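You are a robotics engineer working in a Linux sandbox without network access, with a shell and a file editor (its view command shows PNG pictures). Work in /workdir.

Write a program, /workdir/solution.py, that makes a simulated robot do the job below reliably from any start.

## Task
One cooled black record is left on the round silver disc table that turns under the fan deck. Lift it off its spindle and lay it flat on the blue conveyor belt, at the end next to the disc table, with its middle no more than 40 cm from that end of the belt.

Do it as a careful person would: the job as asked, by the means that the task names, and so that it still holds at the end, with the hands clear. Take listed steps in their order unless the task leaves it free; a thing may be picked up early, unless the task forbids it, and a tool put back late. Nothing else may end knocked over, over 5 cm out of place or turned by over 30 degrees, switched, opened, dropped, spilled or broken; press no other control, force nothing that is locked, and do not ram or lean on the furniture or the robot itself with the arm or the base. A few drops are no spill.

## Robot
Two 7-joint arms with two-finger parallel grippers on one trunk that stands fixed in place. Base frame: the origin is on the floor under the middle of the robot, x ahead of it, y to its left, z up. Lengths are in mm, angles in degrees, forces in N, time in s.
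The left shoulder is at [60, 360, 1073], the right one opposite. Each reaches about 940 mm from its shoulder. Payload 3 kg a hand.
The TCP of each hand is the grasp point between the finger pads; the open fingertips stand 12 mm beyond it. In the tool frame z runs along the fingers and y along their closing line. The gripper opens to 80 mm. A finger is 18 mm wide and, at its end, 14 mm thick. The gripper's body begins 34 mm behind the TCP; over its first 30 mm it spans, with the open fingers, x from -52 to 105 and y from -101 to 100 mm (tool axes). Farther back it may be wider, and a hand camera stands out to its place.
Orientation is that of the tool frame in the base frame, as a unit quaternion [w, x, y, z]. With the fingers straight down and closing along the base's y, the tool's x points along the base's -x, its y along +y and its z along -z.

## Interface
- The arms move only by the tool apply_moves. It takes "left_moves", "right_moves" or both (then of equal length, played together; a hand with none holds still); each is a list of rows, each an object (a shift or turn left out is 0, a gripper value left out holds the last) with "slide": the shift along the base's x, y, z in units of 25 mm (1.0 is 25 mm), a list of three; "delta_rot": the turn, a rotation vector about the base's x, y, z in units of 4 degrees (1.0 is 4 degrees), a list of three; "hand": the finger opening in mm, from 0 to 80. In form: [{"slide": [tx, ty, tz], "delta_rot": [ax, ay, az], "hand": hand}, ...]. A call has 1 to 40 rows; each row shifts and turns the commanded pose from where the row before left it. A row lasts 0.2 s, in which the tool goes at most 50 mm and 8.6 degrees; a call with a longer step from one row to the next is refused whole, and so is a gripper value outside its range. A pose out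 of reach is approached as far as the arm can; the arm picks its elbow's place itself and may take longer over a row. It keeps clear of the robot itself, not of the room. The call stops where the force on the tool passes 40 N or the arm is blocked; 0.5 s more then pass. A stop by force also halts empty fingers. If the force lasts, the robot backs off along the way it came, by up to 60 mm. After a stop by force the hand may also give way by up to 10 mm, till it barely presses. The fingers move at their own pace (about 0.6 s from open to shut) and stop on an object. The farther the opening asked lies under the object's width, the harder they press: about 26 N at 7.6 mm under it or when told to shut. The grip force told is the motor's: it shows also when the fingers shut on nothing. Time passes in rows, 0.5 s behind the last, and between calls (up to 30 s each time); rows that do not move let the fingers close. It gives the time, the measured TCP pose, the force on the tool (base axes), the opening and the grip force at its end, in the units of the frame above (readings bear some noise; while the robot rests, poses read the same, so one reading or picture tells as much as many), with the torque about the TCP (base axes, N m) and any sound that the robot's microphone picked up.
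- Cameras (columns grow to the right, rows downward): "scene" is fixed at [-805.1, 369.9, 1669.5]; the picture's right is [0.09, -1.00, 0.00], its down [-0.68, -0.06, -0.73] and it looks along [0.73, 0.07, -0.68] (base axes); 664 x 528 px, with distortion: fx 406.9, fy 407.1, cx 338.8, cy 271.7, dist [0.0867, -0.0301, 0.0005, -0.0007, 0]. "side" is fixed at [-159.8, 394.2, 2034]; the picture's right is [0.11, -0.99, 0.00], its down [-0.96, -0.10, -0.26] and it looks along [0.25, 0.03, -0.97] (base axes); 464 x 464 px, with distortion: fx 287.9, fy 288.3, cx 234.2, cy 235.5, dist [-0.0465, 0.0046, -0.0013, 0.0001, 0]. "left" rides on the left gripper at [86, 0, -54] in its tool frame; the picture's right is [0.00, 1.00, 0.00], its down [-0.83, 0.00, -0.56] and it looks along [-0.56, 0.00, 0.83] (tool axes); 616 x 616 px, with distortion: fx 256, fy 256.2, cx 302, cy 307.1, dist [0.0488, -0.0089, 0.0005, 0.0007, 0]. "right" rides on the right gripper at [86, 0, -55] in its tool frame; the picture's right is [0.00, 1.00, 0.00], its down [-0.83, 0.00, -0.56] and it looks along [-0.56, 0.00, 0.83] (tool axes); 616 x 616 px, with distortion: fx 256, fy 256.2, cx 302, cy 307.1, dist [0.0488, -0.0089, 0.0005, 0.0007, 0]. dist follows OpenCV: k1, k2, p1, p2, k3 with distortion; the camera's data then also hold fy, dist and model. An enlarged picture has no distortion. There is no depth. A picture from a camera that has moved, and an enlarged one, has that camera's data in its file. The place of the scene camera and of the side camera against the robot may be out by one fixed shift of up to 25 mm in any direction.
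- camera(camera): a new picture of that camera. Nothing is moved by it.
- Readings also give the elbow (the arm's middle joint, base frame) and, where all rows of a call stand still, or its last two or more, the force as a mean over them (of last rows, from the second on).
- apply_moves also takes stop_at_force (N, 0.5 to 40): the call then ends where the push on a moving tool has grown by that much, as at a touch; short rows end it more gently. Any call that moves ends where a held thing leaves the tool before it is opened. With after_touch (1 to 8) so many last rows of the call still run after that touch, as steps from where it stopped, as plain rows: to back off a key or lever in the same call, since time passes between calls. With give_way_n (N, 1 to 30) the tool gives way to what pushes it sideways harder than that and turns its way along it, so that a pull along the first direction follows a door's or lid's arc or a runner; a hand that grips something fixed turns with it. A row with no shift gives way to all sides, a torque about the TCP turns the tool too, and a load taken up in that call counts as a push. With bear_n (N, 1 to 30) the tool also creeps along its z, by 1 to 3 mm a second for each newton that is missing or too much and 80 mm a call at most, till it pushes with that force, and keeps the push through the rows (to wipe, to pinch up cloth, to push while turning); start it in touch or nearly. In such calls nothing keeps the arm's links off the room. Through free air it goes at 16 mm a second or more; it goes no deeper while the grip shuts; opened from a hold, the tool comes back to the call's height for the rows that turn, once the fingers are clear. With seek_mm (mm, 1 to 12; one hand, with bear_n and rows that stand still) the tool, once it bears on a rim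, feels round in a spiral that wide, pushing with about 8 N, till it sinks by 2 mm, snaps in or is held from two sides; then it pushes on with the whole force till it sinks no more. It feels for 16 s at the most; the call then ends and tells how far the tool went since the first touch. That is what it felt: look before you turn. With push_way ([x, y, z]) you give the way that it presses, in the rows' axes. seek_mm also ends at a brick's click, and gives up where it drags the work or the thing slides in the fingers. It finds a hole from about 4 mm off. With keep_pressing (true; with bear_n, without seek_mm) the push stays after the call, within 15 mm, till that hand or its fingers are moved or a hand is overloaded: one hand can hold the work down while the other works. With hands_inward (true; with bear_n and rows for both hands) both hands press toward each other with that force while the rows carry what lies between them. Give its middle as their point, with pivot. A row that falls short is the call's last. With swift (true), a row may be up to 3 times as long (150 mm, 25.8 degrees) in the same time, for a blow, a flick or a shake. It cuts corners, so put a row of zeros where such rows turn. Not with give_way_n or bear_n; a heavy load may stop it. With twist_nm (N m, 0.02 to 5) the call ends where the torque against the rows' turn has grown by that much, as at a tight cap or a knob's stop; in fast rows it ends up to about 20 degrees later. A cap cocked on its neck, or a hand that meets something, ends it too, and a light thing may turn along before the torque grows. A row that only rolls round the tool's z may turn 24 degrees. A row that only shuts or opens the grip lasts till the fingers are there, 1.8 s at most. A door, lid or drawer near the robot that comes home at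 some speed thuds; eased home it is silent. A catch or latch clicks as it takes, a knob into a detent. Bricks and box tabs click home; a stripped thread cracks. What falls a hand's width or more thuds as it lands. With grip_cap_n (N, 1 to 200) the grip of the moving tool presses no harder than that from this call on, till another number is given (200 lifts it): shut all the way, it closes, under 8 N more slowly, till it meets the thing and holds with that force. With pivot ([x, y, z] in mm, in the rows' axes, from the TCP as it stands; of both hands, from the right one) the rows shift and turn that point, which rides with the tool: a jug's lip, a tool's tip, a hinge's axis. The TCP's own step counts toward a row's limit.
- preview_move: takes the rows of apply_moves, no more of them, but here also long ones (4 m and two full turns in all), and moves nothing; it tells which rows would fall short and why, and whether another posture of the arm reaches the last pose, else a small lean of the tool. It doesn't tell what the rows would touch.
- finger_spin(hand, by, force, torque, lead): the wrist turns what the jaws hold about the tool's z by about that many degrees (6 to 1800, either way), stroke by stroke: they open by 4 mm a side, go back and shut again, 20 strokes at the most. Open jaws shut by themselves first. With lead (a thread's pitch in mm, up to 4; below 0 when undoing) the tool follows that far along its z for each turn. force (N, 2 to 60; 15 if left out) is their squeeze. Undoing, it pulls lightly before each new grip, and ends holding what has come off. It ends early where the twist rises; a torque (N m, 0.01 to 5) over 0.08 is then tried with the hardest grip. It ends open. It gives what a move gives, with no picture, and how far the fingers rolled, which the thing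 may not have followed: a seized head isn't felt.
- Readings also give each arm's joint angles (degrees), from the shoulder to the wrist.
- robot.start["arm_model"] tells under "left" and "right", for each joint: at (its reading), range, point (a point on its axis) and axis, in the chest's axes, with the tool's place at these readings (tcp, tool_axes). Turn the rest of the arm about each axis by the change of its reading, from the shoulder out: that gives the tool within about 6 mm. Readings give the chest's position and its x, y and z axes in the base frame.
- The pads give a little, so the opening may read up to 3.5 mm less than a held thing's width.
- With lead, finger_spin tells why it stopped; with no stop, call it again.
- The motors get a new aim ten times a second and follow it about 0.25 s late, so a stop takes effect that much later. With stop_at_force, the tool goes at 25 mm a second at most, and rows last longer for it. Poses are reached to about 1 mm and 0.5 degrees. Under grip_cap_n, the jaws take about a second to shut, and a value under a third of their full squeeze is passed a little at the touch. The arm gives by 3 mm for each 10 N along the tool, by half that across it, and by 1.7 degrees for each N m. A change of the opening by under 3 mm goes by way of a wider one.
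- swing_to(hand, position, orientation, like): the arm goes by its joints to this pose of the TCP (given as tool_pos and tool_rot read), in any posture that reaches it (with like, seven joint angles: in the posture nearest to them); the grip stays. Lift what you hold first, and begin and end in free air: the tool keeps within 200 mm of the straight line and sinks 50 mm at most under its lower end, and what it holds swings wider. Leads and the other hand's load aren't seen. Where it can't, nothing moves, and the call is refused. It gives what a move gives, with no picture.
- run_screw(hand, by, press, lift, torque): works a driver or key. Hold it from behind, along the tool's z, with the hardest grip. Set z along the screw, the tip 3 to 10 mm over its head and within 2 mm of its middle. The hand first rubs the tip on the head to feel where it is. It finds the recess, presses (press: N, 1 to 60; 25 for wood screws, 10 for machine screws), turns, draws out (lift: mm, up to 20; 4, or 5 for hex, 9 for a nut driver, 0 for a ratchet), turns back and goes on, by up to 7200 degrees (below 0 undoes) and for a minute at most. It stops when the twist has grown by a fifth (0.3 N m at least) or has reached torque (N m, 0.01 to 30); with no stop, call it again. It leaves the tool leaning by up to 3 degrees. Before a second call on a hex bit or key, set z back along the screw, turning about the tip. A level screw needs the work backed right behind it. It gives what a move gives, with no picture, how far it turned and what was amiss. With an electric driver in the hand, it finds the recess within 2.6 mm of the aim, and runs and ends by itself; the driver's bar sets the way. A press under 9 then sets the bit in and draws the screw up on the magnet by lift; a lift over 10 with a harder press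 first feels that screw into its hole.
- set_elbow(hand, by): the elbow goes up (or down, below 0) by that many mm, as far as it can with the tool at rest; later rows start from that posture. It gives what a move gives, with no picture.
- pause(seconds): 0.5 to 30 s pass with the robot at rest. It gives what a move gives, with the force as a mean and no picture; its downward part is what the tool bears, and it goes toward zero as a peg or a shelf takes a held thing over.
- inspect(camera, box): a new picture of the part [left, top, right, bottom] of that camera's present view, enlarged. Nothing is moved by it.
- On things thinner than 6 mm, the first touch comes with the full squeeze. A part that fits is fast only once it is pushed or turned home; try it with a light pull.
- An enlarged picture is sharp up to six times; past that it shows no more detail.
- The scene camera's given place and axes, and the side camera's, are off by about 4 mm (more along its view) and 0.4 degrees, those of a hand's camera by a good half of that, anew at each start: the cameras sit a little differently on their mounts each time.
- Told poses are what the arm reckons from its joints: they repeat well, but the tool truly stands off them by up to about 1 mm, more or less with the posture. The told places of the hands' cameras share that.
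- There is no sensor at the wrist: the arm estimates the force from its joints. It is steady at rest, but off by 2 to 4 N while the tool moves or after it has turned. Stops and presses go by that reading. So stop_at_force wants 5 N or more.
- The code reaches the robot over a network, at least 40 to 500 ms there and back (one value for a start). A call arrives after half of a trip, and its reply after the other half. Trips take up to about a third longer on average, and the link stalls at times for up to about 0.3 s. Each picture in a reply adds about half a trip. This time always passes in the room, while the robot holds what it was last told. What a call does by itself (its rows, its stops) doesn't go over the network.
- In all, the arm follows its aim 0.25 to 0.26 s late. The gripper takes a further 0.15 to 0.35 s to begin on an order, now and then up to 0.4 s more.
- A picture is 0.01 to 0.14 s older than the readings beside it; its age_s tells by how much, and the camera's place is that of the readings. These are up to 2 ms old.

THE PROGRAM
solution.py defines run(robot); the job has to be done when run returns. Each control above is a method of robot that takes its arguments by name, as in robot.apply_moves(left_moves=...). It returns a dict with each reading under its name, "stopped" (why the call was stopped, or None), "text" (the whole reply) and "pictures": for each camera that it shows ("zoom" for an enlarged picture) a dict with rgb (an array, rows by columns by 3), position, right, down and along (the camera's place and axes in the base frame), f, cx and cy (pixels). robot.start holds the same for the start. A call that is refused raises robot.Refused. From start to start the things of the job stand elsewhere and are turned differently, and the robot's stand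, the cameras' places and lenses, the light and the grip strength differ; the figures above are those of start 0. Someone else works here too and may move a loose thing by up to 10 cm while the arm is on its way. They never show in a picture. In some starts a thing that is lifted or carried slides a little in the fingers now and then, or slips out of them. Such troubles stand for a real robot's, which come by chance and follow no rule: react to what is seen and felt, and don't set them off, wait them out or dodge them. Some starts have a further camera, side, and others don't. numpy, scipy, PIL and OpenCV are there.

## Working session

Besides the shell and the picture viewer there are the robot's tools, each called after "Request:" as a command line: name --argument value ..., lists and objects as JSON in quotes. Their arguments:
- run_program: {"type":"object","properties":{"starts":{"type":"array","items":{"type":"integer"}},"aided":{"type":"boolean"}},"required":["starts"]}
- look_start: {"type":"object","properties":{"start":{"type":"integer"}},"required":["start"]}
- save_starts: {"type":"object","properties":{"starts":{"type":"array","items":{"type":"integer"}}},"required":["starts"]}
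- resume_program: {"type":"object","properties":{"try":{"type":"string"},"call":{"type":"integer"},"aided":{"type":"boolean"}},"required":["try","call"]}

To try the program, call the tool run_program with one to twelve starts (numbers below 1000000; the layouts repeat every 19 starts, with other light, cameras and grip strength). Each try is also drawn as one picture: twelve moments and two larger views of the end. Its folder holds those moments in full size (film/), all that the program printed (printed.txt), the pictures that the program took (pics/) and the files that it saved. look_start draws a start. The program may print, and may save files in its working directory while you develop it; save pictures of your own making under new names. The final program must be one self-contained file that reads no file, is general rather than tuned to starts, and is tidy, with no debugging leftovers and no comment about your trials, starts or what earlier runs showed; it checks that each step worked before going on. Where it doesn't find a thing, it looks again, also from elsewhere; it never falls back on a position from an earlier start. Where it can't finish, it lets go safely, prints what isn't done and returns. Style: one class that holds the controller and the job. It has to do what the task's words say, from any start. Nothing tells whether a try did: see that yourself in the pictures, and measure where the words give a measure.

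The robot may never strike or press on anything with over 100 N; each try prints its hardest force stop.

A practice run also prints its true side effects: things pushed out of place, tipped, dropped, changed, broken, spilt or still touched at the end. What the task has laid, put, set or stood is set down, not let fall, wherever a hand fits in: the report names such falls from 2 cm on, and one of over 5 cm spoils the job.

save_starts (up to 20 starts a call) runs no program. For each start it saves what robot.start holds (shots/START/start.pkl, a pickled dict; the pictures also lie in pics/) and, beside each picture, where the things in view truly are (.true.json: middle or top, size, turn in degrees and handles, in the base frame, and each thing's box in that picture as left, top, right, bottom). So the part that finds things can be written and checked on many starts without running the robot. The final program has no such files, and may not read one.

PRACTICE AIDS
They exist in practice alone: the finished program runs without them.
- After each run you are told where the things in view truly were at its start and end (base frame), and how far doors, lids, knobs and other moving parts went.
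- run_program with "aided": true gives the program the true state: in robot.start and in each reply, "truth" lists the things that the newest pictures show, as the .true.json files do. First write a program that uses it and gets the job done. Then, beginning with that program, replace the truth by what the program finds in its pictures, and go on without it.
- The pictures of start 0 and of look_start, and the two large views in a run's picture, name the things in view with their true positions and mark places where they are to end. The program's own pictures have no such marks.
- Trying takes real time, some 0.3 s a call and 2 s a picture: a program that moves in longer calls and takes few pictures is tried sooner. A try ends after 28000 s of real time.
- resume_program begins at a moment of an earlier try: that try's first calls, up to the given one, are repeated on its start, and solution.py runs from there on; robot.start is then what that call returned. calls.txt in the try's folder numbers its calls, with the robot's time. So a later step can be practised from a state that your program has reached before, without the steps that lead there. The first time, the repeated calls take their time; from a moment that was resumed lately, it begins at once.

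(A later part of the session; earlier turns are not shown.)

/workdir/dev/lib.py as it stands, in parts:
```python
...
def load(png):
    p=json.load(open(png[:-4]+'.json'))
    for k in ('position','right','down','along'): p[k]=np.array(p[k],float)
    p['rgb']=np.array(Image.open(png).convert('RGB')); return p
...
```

```bash
cd /workdir && cat solution.py | sed -n 330,620p
```

```text
            middle = camera + (middle + [dx, dy, 0] - camera) * RADIUS / (RADIUS + dr)

        # A record is black from hub to edge, except for wedges of glint.
        radii = RADIUS * np.array([0.15, 0.25, 0.35, 0.6, 0.75, 0.9, 1.05, 1.1])
        rings = self.sample(picture, layer, middle + radii[:, None, None] * spokes)
        inside, outside = np.percentile(rings[:6], 30, axis=1).max(), np.percentile(rings[6:], 70)
        return middle if inside < 0.62 * outside and rim.mean() > 0.55 else None

    def measure_disc(self, hand, picture, guess):
        """The record's middle from an enlarged picture, or None if it is not near the guess."""
        middle = self.fit_disc(picture, guess)
        if middle is None:
            return None
        return self.fit_disc(self.enlarge(hand, picture, middle), middle)

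    def find_record(self):
        """Find the record on the table in two pictures, and leave the right camera above it."""
        for *place, yaw, lean in TABLE_VIEWS:
            picture = self.look_from("right", place, yaw, lean)
            for guess in self.find_discs(picture, *WORK_Z):
                along, across, _ = self.belt_place(guess)
                if along > 0 and abs(across) < self.belt_width / 2:
                    continue
                overhead = self.at_height(guess + [-20, 50, 0], place[2])
                middle = self.measure_disc("right", self.look_from("right", overhead), guess)
                if middle is not None and np.linalg.norm(middle - guess) < 25:
                    return middle
        raise RuntimeError("no record was seen on the disc table")

    def record_stays(self, record):
        middle = self.measure_disc("right", self.look("right"), record)
        return middle is not None and np.linalg.norm(middle - record) < 5

    def find_laid_record(self):
        """Where near the belt's end the record lies flat (along, across), or None."""
        top = self.belt_end[2]
        self.set_fingers(80)
        for view in ((120, 0, 480), (180, -120, 560), (60, 100, 560)):
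            picture = self.look_from("left", self.on_belt(*view), self.belt_yaw)
            for guess in self.find_discs(picture, top - 40, top + 40):
                middle = self.measure_disc("left", picture, guess)
                if middle is None:
                    continue
                along, across, above = self.belt_place(middle)
                if abs(above) < 18 and 0 < along < LIMIT and abs(across) < self.belt_width / 2:
                    return along, across
        return None

    # ---------------------------------------------------------------- finding the belt

    def fit_belt(self, picture, z):
        """Fit a strip with one end to the blue area, taken to lie at height z.

        Returns the middle of the end, the strip's direction and its width, or None.
        """
        pitch = 3.0
        grid = self.level_grid(self.at_height(picture["position"], z), 1200.0, pitch)
        unhidden = np.zeros(picture["rgb"].shape[:2])
        unhidden[:int(0.8 * len(unhidden))] = 1       # the gripper's body hides the rest
        seen = (self.sample(picture, unhidden, grid) > 0.5).astype(np.uint8)
        blue = (self.sample(picture, self.blueness(picture), grid) > 0.5) * seen
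        blue = cv2.morphologyEx(blue, cv2.MORPH_OPEN, np.ones((5, 5), np.uint8))
        outlines, _ = cv2.findContours(blue, cv2.RETR_EXTERNAL, cv2.CHAIN_APPROX_NONE)
        if not outlines:
            return None
        columns, rows = max(outlines, key=cv2.contourArea)[:, 0].T
        points = grid[rows, columns]
        real = cv2.erode(seen, np.ones((9, 9), np.uint8), borderValue=0)[rows, columns] > 0

        # For each direction, measure the longest straight piece of outline near that side.
        yaws = np.arange(0, 360, 0.25)
        normals = np.array([self.heading(a) for a in yaws]).T
        outermost, extents = (points @ normals).max(0), points[real] @ normals
        lines = outermost - np.arange(0, 120, pitch)[:, None]
        counts = np.array([(np.abs(extents - line) < 1.5 * pitch).sum(0) for line in lines])
        on_side = np.abs(extents - (outermost - pitch * counts.argmax(0))) < 1.5 * pitch
        lengths = pitch * counts.max(0) / np.abs(normals).max(0)

        # The belt has an edge on three sides and runs out of sight on the fourth.
        quarter = len(yaws) // 4
        ahead, left, end, right = (np.roll(lengths, -k * quarter) for k in range(4))
        best = int(np.argmax(gaussian_filter1d(left + end + right - ahead, 2, mode="wrap")))
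        if min(left[best], right[best]) < max(120, 1.2 * ahead[best]) or end[best] < 2 * RADIUS:
            return None
        sides = (best + quarter * np.arange(1, 4)) % len(yaws)
        to_left, to_end, to_right = (np.median(extents[on_side[:, k], k]) for k in sides)
        middle = self.turned(yaws[best]) @ [-to_end, (to_left - to_right) / 2, z]
        return middle, (yaws[best] + 180) % 360 - 180, to_left + to_right

    def sight_belt(self):
        """Find the belt's near end in two pictures. Returns the one taken from above that end."""
        z = np.mean(WORK_Z)
        for number, (*place, yaw, lean) in enumerate(BELT_VIEWS):
            wide = self.look_from("left", place, yaw, lean)
            rough = self.fit_belt(wide, z)
            if rough is None:
                continue
            overhead = rough[0] + (50 + 20 * number) * self.heading(rough[1])
            close = self.look_from("left", self.at_height(overhead, 1100.0), rough[1])
            fine = self.fit_belt(close, z)
            if fine is None or abs(fine[1] - rough[1]) > 5:
                continue
            end = self.triangulate([(wide["position"], rough[0]), (close["position"], fine[0])])
            if WORK_Z[0] < end[2] < WORK_Z[1]:
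                self.belt_end, self.belt_yaw = end, fine[1]
                return close
        raise RuntimeError("the end of the blue belt was not seen")

    def find_belt(self):
        """Find the belt's near end, see that it is free and feel its height with the fingers."""
        picture = self.sight_belt()
        spot = self.level_grid(self.on_belt(PLACE), RADIUS, 5.0)
        footprint = np.linalg.norm(spot - self.on_belt(PLACE), axis=-1) < RADIUS
        if self.sample(picture, self.blueness(picture), spot)[footprint].mean() < 0.75:
            raise RuntimeError("the record's place on the belt is not free")

        axes, contact = self.fingers_pushing(), self.on_belt(70, 0, FINGERTIP)
        self.set_fingers(50)
        self.move("left", contact + 100 * UP, axes)
        self.feel(contact + 40 * UP, axes, 5.0, 10)
        if not self.touch(contact - 40 * UP, axes):
            raise RuntimeError("the fingers did not feel the belt")
        exact = self.fit_belt(picture, self.pose("left")[0][2] - FINGERTIP)
        self.rise("left", HOME[2])
        if exact is None:
            raise RuntimeError("the belt does not lie where it was seen")
        self.belt_end, self.belt_yaw, self.belt_width = exact

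    # ---------------------------------------------------------------- the job

    def go_home(self):
        self.rise("left", HOME[2])
        self.move("left", HOME, self.fingers_down(0.0))
        self.trail.clear()

    def pick(self, record):
        """Pinch the record's edge on the side that faces the belt and lift it off the spindle.

        Returns whether the record now hangs in the fingers.
        """
        side = self.bearing(self.on_belt(LIMIT / 2) - record)
        outward, axes = self.heading(side), self.fingers_level(side - 180)
        edge = record + RADIUS * outward + 5 * UP     # a high grip lifts, a low one would press
        self.set_fingers(32)
        self.move("left", self.lane(record, 450, CARRY_Z), self.fingers_level(-90))
        self.move("left", self.lane(record, 350, record[2] + 50), self.fingers_level(-90))
        if not self.record_stays(record):
            return False
        self.move("left", edge + 50 * outward, axes)
        if not self.record_stays(record):
            return False

        # Only a deep grip bears the record, so reach in until the hand touches the table's rim.
        self.feel(edge + 5 * outward, axes, 5.0, 10)
        self.touch(edge - BITE[1] * outward, axes)
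        if (edge - self.pose("left")[0]) @ outward < BITE[0]:
            return False
        self.shift("left", outward)
        self.grasp_mark = len(self.trail)
        self.set_fingers(0)
        if not self.holding():
            return False

        if not self.move_record([(self.pose("left")[0] + LIFT * UP, axes)], 4.0):
            return False
        lifted = self.measure_disc("right", self.look("right"), record + LIFT * UP)
        return lifted is None or lifted[2] > record[2] + LIFT / 2

    def carry(self, record):
        """Take the record out from under the deck and swing it round to above the belt's end.

        Returns whether it is still in the fingers.
        """
        level = self.fingers_level(-90)
        way = [(record + [-10, 450, LIFT + 5], level),
               (self.lane(record, 560, record[2] + 50), level),
               (self.lane(record, 560, CARRY_Z), level)]

        # The wrist circles the shoulder. The fingers end beyond the belt, clear of its roller.
        goal, goal_yaw = self.on_belt(-20, 20, 40), self.belt_yaw - 15
        arc = []
        for position, yaw in ((way[-1][0], -90), (goal, goal_yaw)):
            wrist = position - WRIST * self.heading(yaw) - SHOULDER
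            arc.append([self.bearing(wrist), np.hypot(*wrist[:2]), yaw])
        for bearing, distance, yaw in np.linspace(*arc, 5)[1:]:
            wrist = SHOULDER + distance * self.heading(bearing) + CARRY_Z * UP
            way.append((wrist + WRIST * self.heading(yaw), self.fingers_level(yaw)))
        way.append((goal, self.fingers_level(goal_yaw)))
        return self.move_record(way, 25.0)

    def lay(self):
        """Set the record down on the belt, let go and draw the fingers away."""
        position, axes = self.pose("left")
        resting = self.at_height(position, self.belt_end[2] + THICKNESS / 2 + 0.5)
        for force in (6, 9):
            self.feel(resting, axes, 3.0, force)
            if self.pose("left")[0][2] < resting[2] + 4 or not self.holding():
                break
        else:
            raise RuntimeError("the record did not come down onto the belt")
        self.set_fingers(10)
        self.trail.clear()
        self.undone = "the record was laid down, but is not in its place on the belt"
        self.shift("left", -45 * axes[:, 2], step=8.0)
        self.rise("left", CARRY_Z)

    def push(self, along, across, sink):
        """Push the record onto the belt by its edge.

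        The fingertips start beyond the belt's end and a little below its top, where they cannot
        miss the thin edge, and stop short of the roller's crown, since they stick on the belt.
        """
        axes = self.fingers_pushing()
        start = self.on_belt(along - PUSH_REACH - 20, across, FINGERTIP - 0.8 - sink)
        finish = self.on_belt(PLACE - PUSH_REACH, across, FINGERTIP + 0.6 - sink)
        self.set_fingers(50)
        self.move("left", start + 40 * UP, axes)
        self.feel(start, axes, 3.0, 10)
        self.feel(finish, axes, 1.5, 12)
        self.shift("left", -12 * self.heading(self.belt_yaw) + 4 * UP, step=4.0)
        self.rise("left", self.belt_end[2] + 150)

    def settle(self, place):
        """Push the record on until it is seen to lie wholly on the belt. Returns how far along."""
        for attempt in range(4):
            if place is None:
                raise RuntimeError("it was not seen lying flat there")
            along, across = place
            if abs(across) > self.belt_width / 2 - RADIUS:
                raise RuntimeError("it lies over the belt's side")
            if along > RADIUS + 10:
                return along
            if attempt < 3:
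                self.push(along, across, 0.6 * attempt)
                place = self.find_laid_record()
        raise RuntimeError("it still overhangs the belt's end")

    def withdraw(self):
        """Take the left hand back to free air; a held record first goes back onto the table."""
        if self.holding():
            self.retrace(self.grasp_mark)
        if self.state["left_gripper_width"] < 2.5 * THICKNESS:
            self.set_fingers(32)
        self.retrace(0)

    def transfer(self):
        """Bring the record from the table to the belt. Returns where it is seen there, or None."""
        for _ in range(4):
            self.go_home()
            record = self.find_record()
            self.undone = "the record is still on the disc table"
            if not self.pick(record):
                self.withdraw()
            elif self.carry(record):
                self.lay()
                return self.find_laid_record()
            else:
                self.undone = "the record slipped from the fingers and is not in its place"
                self.withdraw()
                place = self.find_laid_record()
                if place is not None:
                    return place
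        raise RuntimeError("the fingers got no firm hold of it")

    def give_up(self, trouble):
        try:
            self.withdraw()
        except (RuntimeError, self.robot.Refused) as further:
            trouble = f"{trouble}; then {further}"
            if self.holding():
                self.undone = "the record is still in the left hand, with no safe place to let go"
        print(f"Not done: {self.undone} ({trouble}).")

    def run(self):
        try:
            self.rise("right", LOOK_Z)
            self.rise("left", LOOK_Z)
            self.find_belt()
            along = self.settle(self.transfer())
        except (RuntimeError, self.robot.Refused) as trouble:
            self.give_up(trouble)
        else:
            print(f"Done: the record lies flat on the belt, {along:.0f} mm from its end.")


def run(robot):
    RecordJob(robot).run()
```

View /workdir/runs/020_start1000/film.png

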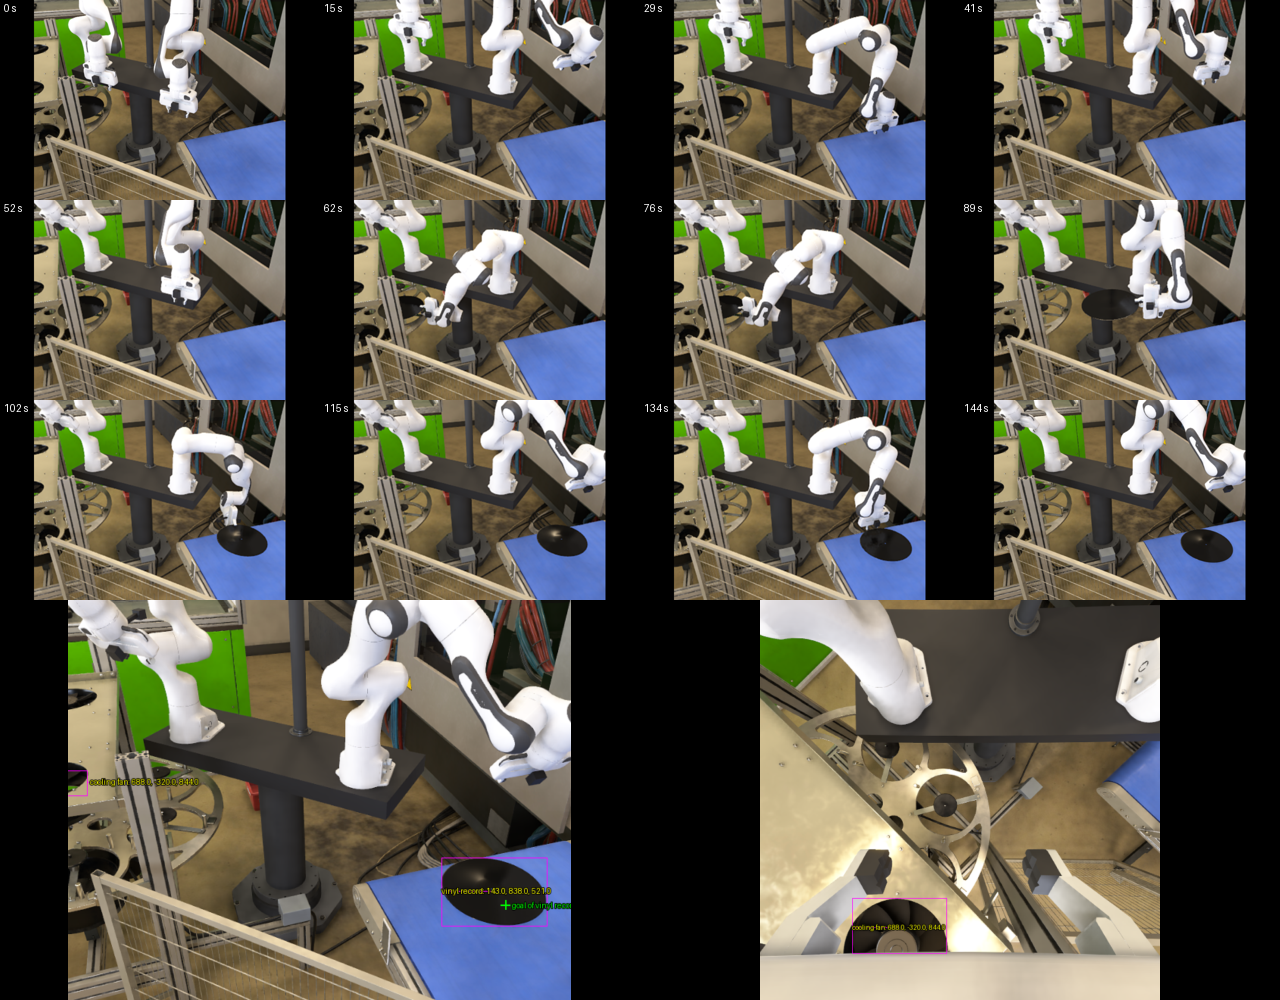

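Request:
run_program --starts '[1012,1013,1014,1015,1016,1017,1018,1019,1020,1021,1022,1023]' --aided false

```text
start 1012: the program ran to its end; ended at 157 s after 64 calls; force stops 0; side effects: none; picture: runs/021_start1012/film.png
truly, at the start (base frame, mm): vinyl record middle [307.0, -236.0, 607.0], turned 45.0 degrees; conveyor infeed top [117.0, 902.0, 520.0], turned 45.0 degrees; cooling fan middle [617.0, -320.0, 844.0], turned to 0.0 degrees (shut 0.0, open 360.0)
truly, at the end (base frame, mm): vinyl record middle [88.0, 842.0, 521.0], turned 153.0 degrees; conveyor infeed top [117.0, 902.0, 520.0], turned 45.0 degrees; cooling fan middle [617.0, -320.0, 844.0], turned to 0.0 degrees (shut 0.0, open 360.0)
truly, parts that move: cooling fan turns from 0 (shut) to 360 (open) degrees: 0 at the start, 0 to 0 on the way, 0 at the end; mesh gate turns from 0 (shut) to 110 (open) degrees: 0 at the start, 0 to 0 on the way, 0 at the end
Done: the record lies flat on the belt, 179 mm from its end.

start 1013: the program ran to its end; ended at 140 s after 64 calls; force stops 0; side effects: none; picture: runs/021_start1013/film.png
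truly, at the start (base frame, mm): vinyl record middle [378.0, -235.0, 607.0], turned 45.0 degrees; conveyor infeed top [187.0, 902.0, 520.0], turned 45.0 degrees; cooling fan middle [688.0, -320.0, 844.0], turned to 0.0 degrees (shut 0.0, open 360.0)
truly, at the end (base frame, mm): vinyl record middle [155.0, 838.0, 521.0], turned 153.0 degrees; conveyor infeed top [187.0, 902.0, 520.0], turned 45.0 degrees; cooling fan middle [688.0, -320.0, 844.0], turned to 0.0 degrees (shut 0.0, open 360.0)
truly, parts that move: cooling fan turns from 0 (shut) to 360 (open) degrees: 0 at the start, 0 to 0 on the way, 0 at the end
Done: the record lies flat on the belt, 174 mm from its end.

start 1014: the program ran to its end; ended at 151 s after 64 calls; force stops 0; side effects: none; picture: runs/021_start1014/film.png
truly, at the start (base frame, mm): vinyl record middle [307.0, -236.0, 607.0], turned 45.0 degrees; conveyor infeed top [117.0, 902.0, 520.0], turned 45.0 degrees; cooling fan middle [617.0, -320.0, 844.0], turned to 0.0 degrees (shut 0.0, open 360.0)
truly, at the end (base frame, mm): vinyl record middle [78.0, 854.0, 521.0], turned 155.0 degrees; conveyor infeed top [117.0, 902.0, 520.0], turned 45.0 degrees; cooling fan middle [617.0, -320.0, 844.0], turned to 0.0 degrees (shut 0.0, open 360.0)
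truly, parts that move: cooling fan turns from 0 (shut) to 360 (open) degrees: 0 at the start, 0 to 0 on the way, 0 at the end; mesh gate turns from 0 (shut) to 110 (open) degrees: 0 at the start, 0 to 0 on the way, 0 at the end
Done: the record lies flat on the belt, 180 mm from its end.

start 1015: the program ran to its end; ended at 156 s after 64 calls; force stops 0; side effects: none; picture: runs/021_start1015/film.png
truly, at the start (base frame, mm): vinyl record middle [378.0, -235.0, 607.0], turned 45.0 degrees; conveyor infeed top [187.0, 902.0, 520.0], turned 45.0 degrees; cooling fan middle [688.0, -320.0, 844.0], turned to 0.0 degrees (shut 0.0, open 360.0)
truly, at the end (base frame, mm): vinyl record middle [149.0, 845.0, 521.0], turned 154.0 degrees; conveyor infeed top [187.0, 902.0, 520.0], turned 45.0 degrees; cooling fan middle [688.0, -320.0, 844.0], turned to 0.0 degrees (shut 0.0, open 360.0)
truly, parts that move: cooling fan turns from 0 (shut) to 360 (open) degrees: 0 at the start, 0 to 0 on the way, 0 at the end
Done: the record lies flat on the belt, 174 mm from its end.

start 1016: the program ran to its end; ended at 141 s after 64 calls; force stops 0; side effects: none; picture: runs/021_start1016/film.png
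truly, at the start (base frame, mm): vinyl record middle [307.0, -236.0, 607.0], turned 45.0 degrees; conveyor infeed top [117.0, 902.0, 520.0], turned 45.0 degrees; cooling fan middle [617.0, -320.0, 844.0], turned to 0.0 degrees (shut 0.0, open 360.0)
truly, at the end (base frame, mm): vinyl record middle [80.0, 847.0, 521.0], turned 154.0 degrees; conveyor infeed top [117.0, 902.0, 520.0], turned 45.0 degrees
truly, parts that move: cooling fan turns from 0 (shut) to 360 (open) degrees: 0 at the start, 0 to 0 on the way, 0 at the end; mesh gate turns from 0 (shut) to 110 (open) degrees: 0 at the start, 0 to 0 on the way, 0 at the end
Done: the record lies flat on the belt, 177 mm from its end.

start 1017: the program ran to its end; ended at 139 s after 64 calls; force stops 0; side effects: none; picture: runs/021_start1017/film.png
truly, at the start (base frame, mm): vinyl record middle [307.0, -236.0, 607.0], turned 45.0 degrees; conveyor infeed top [117.0, 902.0, 520.0], turned 45.0 degrees; cooling fan middle [617.0, -320.0, 844.0], turned to 0.0 degrees (shut 0.0, open 360.0)
truly, at the end (base frame, mm): vinyl record middle [78.0, 849.0, 521.0], turned 154.0 degrees; conveyor infeed top [117.0, 902.0, 520.0], turned 45.0 degrees; cooling fan middle [617.0, -320.0, 844.0], turned to 0.0 degrees (shut 0.0, open 360.0)
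truly, parts that move: cooling fan turns from 0 (shut) to 360 (open) degrees: 0 at the start, 0 to 0 on the way, 0 at the end; mesh gate turns from 0 (shut) to 110 (open) degrees: 0 at the start, 0 to 0 on the way, 0 at the end
Done: the record lies flat on the belt, 176 mm from its end.

start 1018: the program ran to its end; ended at 147 s after 64 calls; force stops 0; side effects: none; picture: runs/021_start1018/film.png
truly, at the start (base frame, mm): vinyl record middle [307.0, -236.0, 607.0], turned 45.0 degrees; conveyor infeed top [117.0, 902.0, 520.0], turned 45.0 degrees; cooling fan middle [617.0, -320.0, 844.0], turned to 0.0 degrees (shut 0.0, open 360.0)
truly, at the end (base frame, mm): vinyl record middle [77.0, 839.0, 521.0], turned 154.0 degrees; conveyor infeed top [117.0, 902.0, 520.0], turned 45.0 degrees; cooling fan middle [617.0, -320.0, 844.0], turned to 0.0 degrees (shut 0.0, open 360.0)
truly, parts that move: cooling fan turns from 0 (shut) to 360 (open) degrees: 0 at the start, 0 to 0 on the way, 0 at the end; mesh gate turns from 0 (shut) to 110 (open) degrees: 0 at the start, 0 to 0 on the way, 0 at the end
Done: the record lies flat on the belt, 169 mm from its end.

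start 1019: the program ran to its end; ended at 158 s after 64 calls; force stops 0; side effects: none; picture: runs/021_start1019/film.png
truly, at the start (base frame, mm): vinyl record middle [378.0, -235.0, 607.0], turned 45.0 degrees; conveyor infeed top [187.0, 902.0, 520.0], turned 45.0 degrees; cooling fan middle [688.0, -320.0, 844.0], turned to 0.0 degrees (shut 0.0, open 360.0)
truly, at the end (base frame, mm): vinyl record middle [150.0, 843.0, 521.0], turned 154.0 degrees; conveyor infeed top [187.0, 902.0, 520.0], turned 45.0 degrees; cooling fan middle [688.0, -320.0, 844.0], turned to 0.0 degrees (shut 0.0, open 360.0)
truly, parts that move: cooling fan turns from 0 (shut) to 360 (open) degrees: 0 at the start, 0 to 0 on the way, 0 at the end
Done: the record lies flat on the belt, 174 mm from its end.

start 1020: the program ran to its end; ended at 148 s after 64 calls; force stops 0; side effects: none; picture: runs/021_start1020/film.png
truly, at the start (base frame, mm): vinyl record middle [519.0, -165.0, 607.0], turned 45.0 degrees; conveyor infeed top [329.0, 972.0, 520.0], turned 45.0 degrees; cooling fan middle [829.0, -250.0, 844.0], turned to 0.0 degrees (shut 0.0, open 360.0)
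truly, at the end (base frame, mm): vinyl record middle [289.0, 911.0, 521.0], turned 154.0 degrees; conveyor infeed top [329.0, 972.0, 520.0], turned 45.0 degrees; cooling fan middle [829.0, -250.0, 844.0], turned to 0.0 degrees (shut 0.0, open 360.0)
truly, parts that move: cooling fan turns from 0 (shut) to 360 (open) degrees: 0 at the start, 0 to 0 on the way, 0 at the end
Done: the record lies flat on the belt, 172 mm from its end.

start 1021: the program ran to its end; ended at 140 s after 64 calls; force stops 0; side effects: none; picture: runs/021_start1021/film.png
truly, at the start (base frame, mm): vinyl record middle [307.0, -165.0, 607.0], turned 45.0 degrees; conveyor infeed top [117.0, 972.0, 520.0], turned 45.0 degrees; cooling fan middle [617.0, -250.0, 844.0], turned to 0.0 degrees (shut 0.0, open 360.0)
truly, at the end (base frame, mm): vinyl record middle [79.0, 918.0, 521.0], turned 154.0 degrees; conveyor infeed top [117.0, 972.0, 520.0], turned 45.0 degrees; cooling fan middle [617.0, -250.0, 844.0], turned to 0.0 degrees (shut 0.0, open 360.0)
truly, parts that move: cooling fan turns from 0 (shut) to 360 (open) degrees: 0 at the start, 0 to 0 on the way, 0 at the end; mesh gate turns from 0 (shut) to 110 (open) degrees: 0 at the start, 0 to 0 on the way, 0 at the end
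Done: the record lies flat on the belt, 176 mm from its end.

start 1022: the program ran to its end; ended at 144 s after 64 calls; force stops 0; side effects: none; picture: runs/021_start1022/film.png
truly, at the start (base frame, mm): vinyl record middle [378.0, -235.0, 607.0], turned 45.0 degrees; conveyor infeed top [187.0, 902.0, 520.0], turned 45.0 degrees; cooling fan middle [688.0, -320.0, 844.0], turned to 0.0 degrees (shut 0.0, open 360.0)
truly, at the end (base frame, mm): vinyl record middle [157.0, 846.0, 521.0], turned 154.0 degrees; conveyor infeed top [187.0, 902.0, 520.0], turned 45.0 degrees; cooling fan middle [688.0, -320.0, 844.0], turned to 0.0 degrees (shut 0.0, open 360.0)
truly, parts that move: cooling fan turns from 0 (shut) to 360 (open) degrees: 0 at the start, 0 to 0 on the way, 0 at the end
Done: the record lies flat on the belt, 181 mm from its end.

start 1023: the program ran to its end; ended at 136 s after 64 calls; force stops 0; side effects: none; picture: runs/021_start1023/film.png
truly, at the start (base frame, mm): vinyl record middle [519.0, -165.0, 607.0], turned 45.0 degrees; conveyor infeed top [329.0, 972.0, 520.0], turned 45.0 degrees; cooling fan middle [829.0, -250.0, 844.0], turned to 0.0 degrees (shut 0.0, open 360.0)
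truly, at the end (base frame, mm): vinyl record middle [296.0, 916.0, 521.0], turned 154.0 degrees; conveyor infeed top [329.0, 972.0, 520.0], turned 45.0 degrees; cooling fan middle [829.0, -250.0, 844.0], turned to 0.0 degrees (shut 0.0, open 360.0)
truly, parts that move: cooling fan turns from 0 (shut) to 360 (open) degrees: 0 at the start, 0 to 0 on the way, 0 at the end
Done: the record lies flat on the belt, 180 mm from its end.
```

View /workdir/runs/021_start1012/film.png

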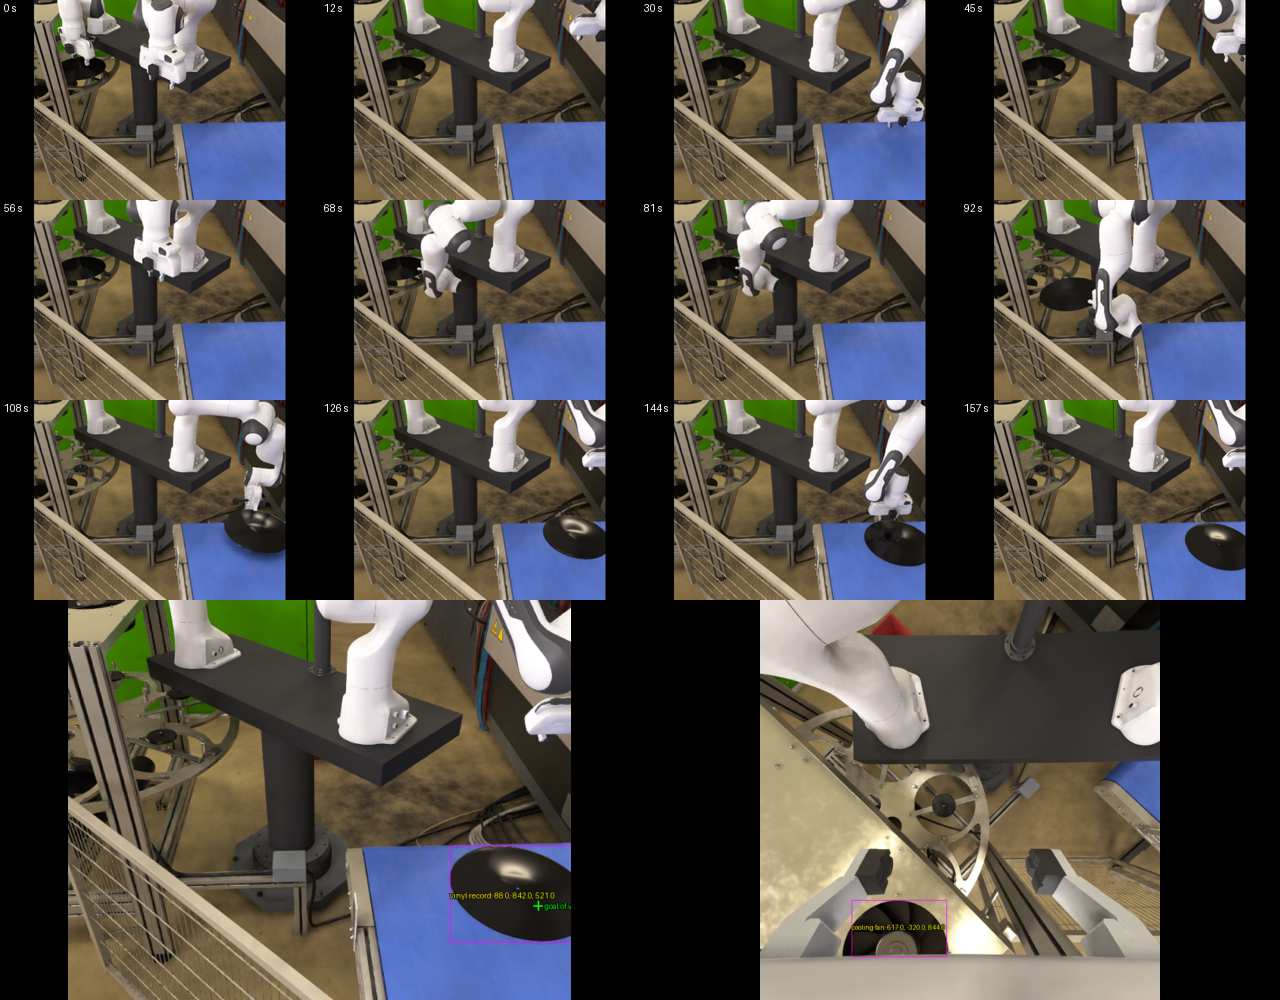

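View /workdir/runs/021_start1023/film.png

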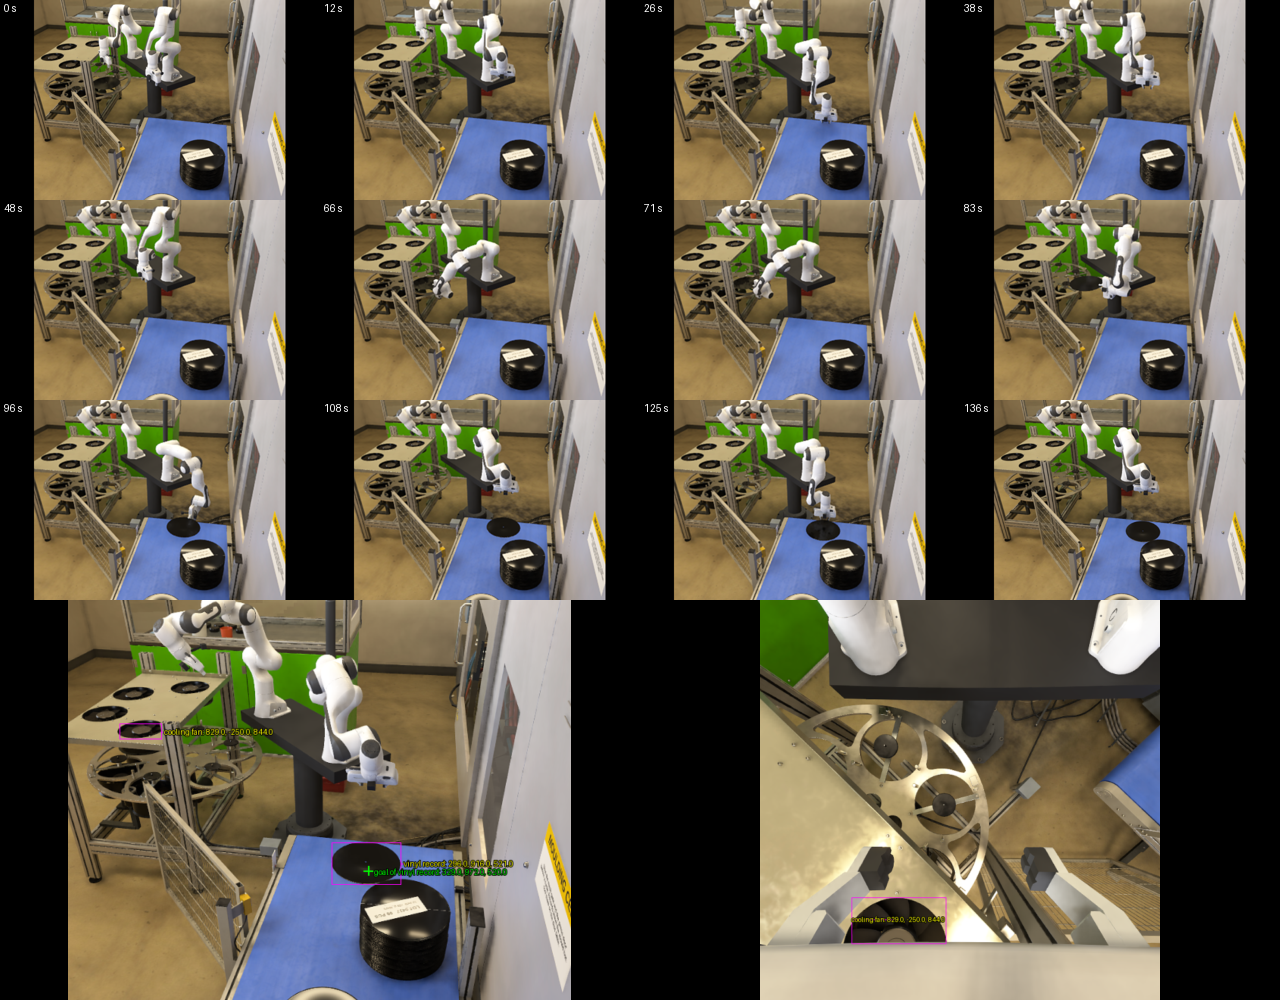

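```bash
cd /workdir && python3 - <<'E'
import numpy as np, glob, json
d={1012:((88,842),(117,902)),1013:((155,838),(187,902)),1014:((78,854),(117,902)),1015:((149,845),(187,902)),1016:((80,847),(117,902)),1017:((78,849),(117,902)),1018:((77,839),(117,902)),1019:((150,843),(187,902)),1020:((289,911),(329,972)),1021:((79,918),(117,972)),1022:((157,846),(187,902)),1023:((296,916),(329,972))}
u=np.array([1,1])/2**.5; v=np.array([-1,1])/2**.5
for k,(r,c) in d.items():
    e=np.subtract(r,c); print(k,'along rel. infeed centre',round(e@u,1),'across',round(e@v,1))
f=sorted(glob.glob('shots/*/**/*.true.json',recursive=True))[:40]
for p in f:
    t=json.load(open(p))
    s=json.dumps(t)
    if 'conveyor' in s:
        print(p); print(s[:1500]); break
E
for s in runs/021_start10*; do cmp $s/solution.py solution.py; grep -ci "stopped\|thud\|slid\|slip" $s/calls.txt; done; head -70 runs/021_start1012/calls.txt | cut -c1-200
```

```text
1012 along rel. infeed centre -62.9 across -21.9
1013 along rel. infeed centre -67.9 across -22.6
1014 along rel. infeed centre -61.5 across -6.4
1015 along rel. infeed centre -67.2 across -13.4
1016 along rel. infeed centre -65.1 across -12.7
1017 along rel. infeed centre -65.1 across -9.9
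1018 along rel. infeed centre -72.8 across -16.3
1019 along rel. infeed centre -67.9 across -15.6
1020 along rel. infeed centre -71.4 across -14.8
1021 along rel. infeed centre -65.1 across -11.3
1022 along rel. infeed centre -60.8 across -18.4
1023 along rel. infeed centre -62.9 across -16.3
shots/0/pics/000_left.true.json
{"time_s": 0.0, "things": [{"name": "vinyl record", "centre": [342.0, -129.0, 607.0], "size": [302.0, 302.0, 2.0], "yaw": 45.0, "tilt": 0, "foot_top_z": [606.0, 608.0]}, {"name": "conveyor infeed", "top": [152.0, 1008.0, 520.0], "size": [380.0, 720.0], "yaw": 45.0}, {"name": "cooling fan", "centre": [653.0, -214.0, 844.0], "moves": "turns", "axis": [0.0, 0.0, 1.0], "pivot": [653.0, -214.0, 844.0], "now": 0.0, "shut_open": [0.0, 360.0]}]}
0
0
0
0
0
0
0
0
0
0
0
0
1 2.3 s apply_moves
2 4.5 s apply_moves
3 7.3 s apply_moves
4 7.5 s camera
5 12.1 s apply_moves
6 12.4 s camera
7 15.3 s apply_moves
8 18.2 s apply_moves
9 21.6 s apply_moves
10 30.4 s apply_moves
11 37.8 s apply_moves
12 38.8 s apply_moves
13 41.8 s apply_moves
14 44.7 s apply_moves
15 48.2 s apply_moves
16 50.4 s apply_moves
17 50.7 s camera
18 53.6 s apply_moves
19 53.8 s camera
20 54.2 s inspect
21 56.1 s apply_moves
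22 59.7 s apply_moves
23 61.8 s apply_moves
24 62.0 s camera
25 62.4 s inspect
26 64.6 s apply_moves
27 64.9 s camera
28 65.4 s inspect
29 68.3 s apply_moves
30 75.8 s apply_moves
31 76.9 s apply_moves
32 80.0 s apply_moves
33 81.0 s apply_moves
34 83.0 s apply_moves
35 85.2 s apply_moves
36 85.6 s camera
37 86.1 s inspect
38 89.6 s apply_moves
39 91.8 s apply_moves
40 94.2 s apply_moves
41 96.6 s apply_moves
42 99.7 s apply_moves
43 102.1 s apply_moves
44 104.5 s apply_moves
45 108.5 s apply_moves
46 111.8 s apply_moves
47 113.6 s apply_moves
48 115.6 s apply_moves
49 118.9 s apply_moves
50 121.3 s apply_moves
51 126.0 s apply_moves
52 126.3 s camera
53 127.1 s inspect
54 129.0 s apply_moves
55 132.0 s apply_moves
56 135.6 s apply_moves
57 144.4 s apply_moves
58 147.9 s apply_moves
59 149.6 s apply_moves
60 151.2 s apply_moves
61 152.9 s apply_moves
62 155.5 s apply_moves
63 155.8 s camera
64 156.9 s inspect
```

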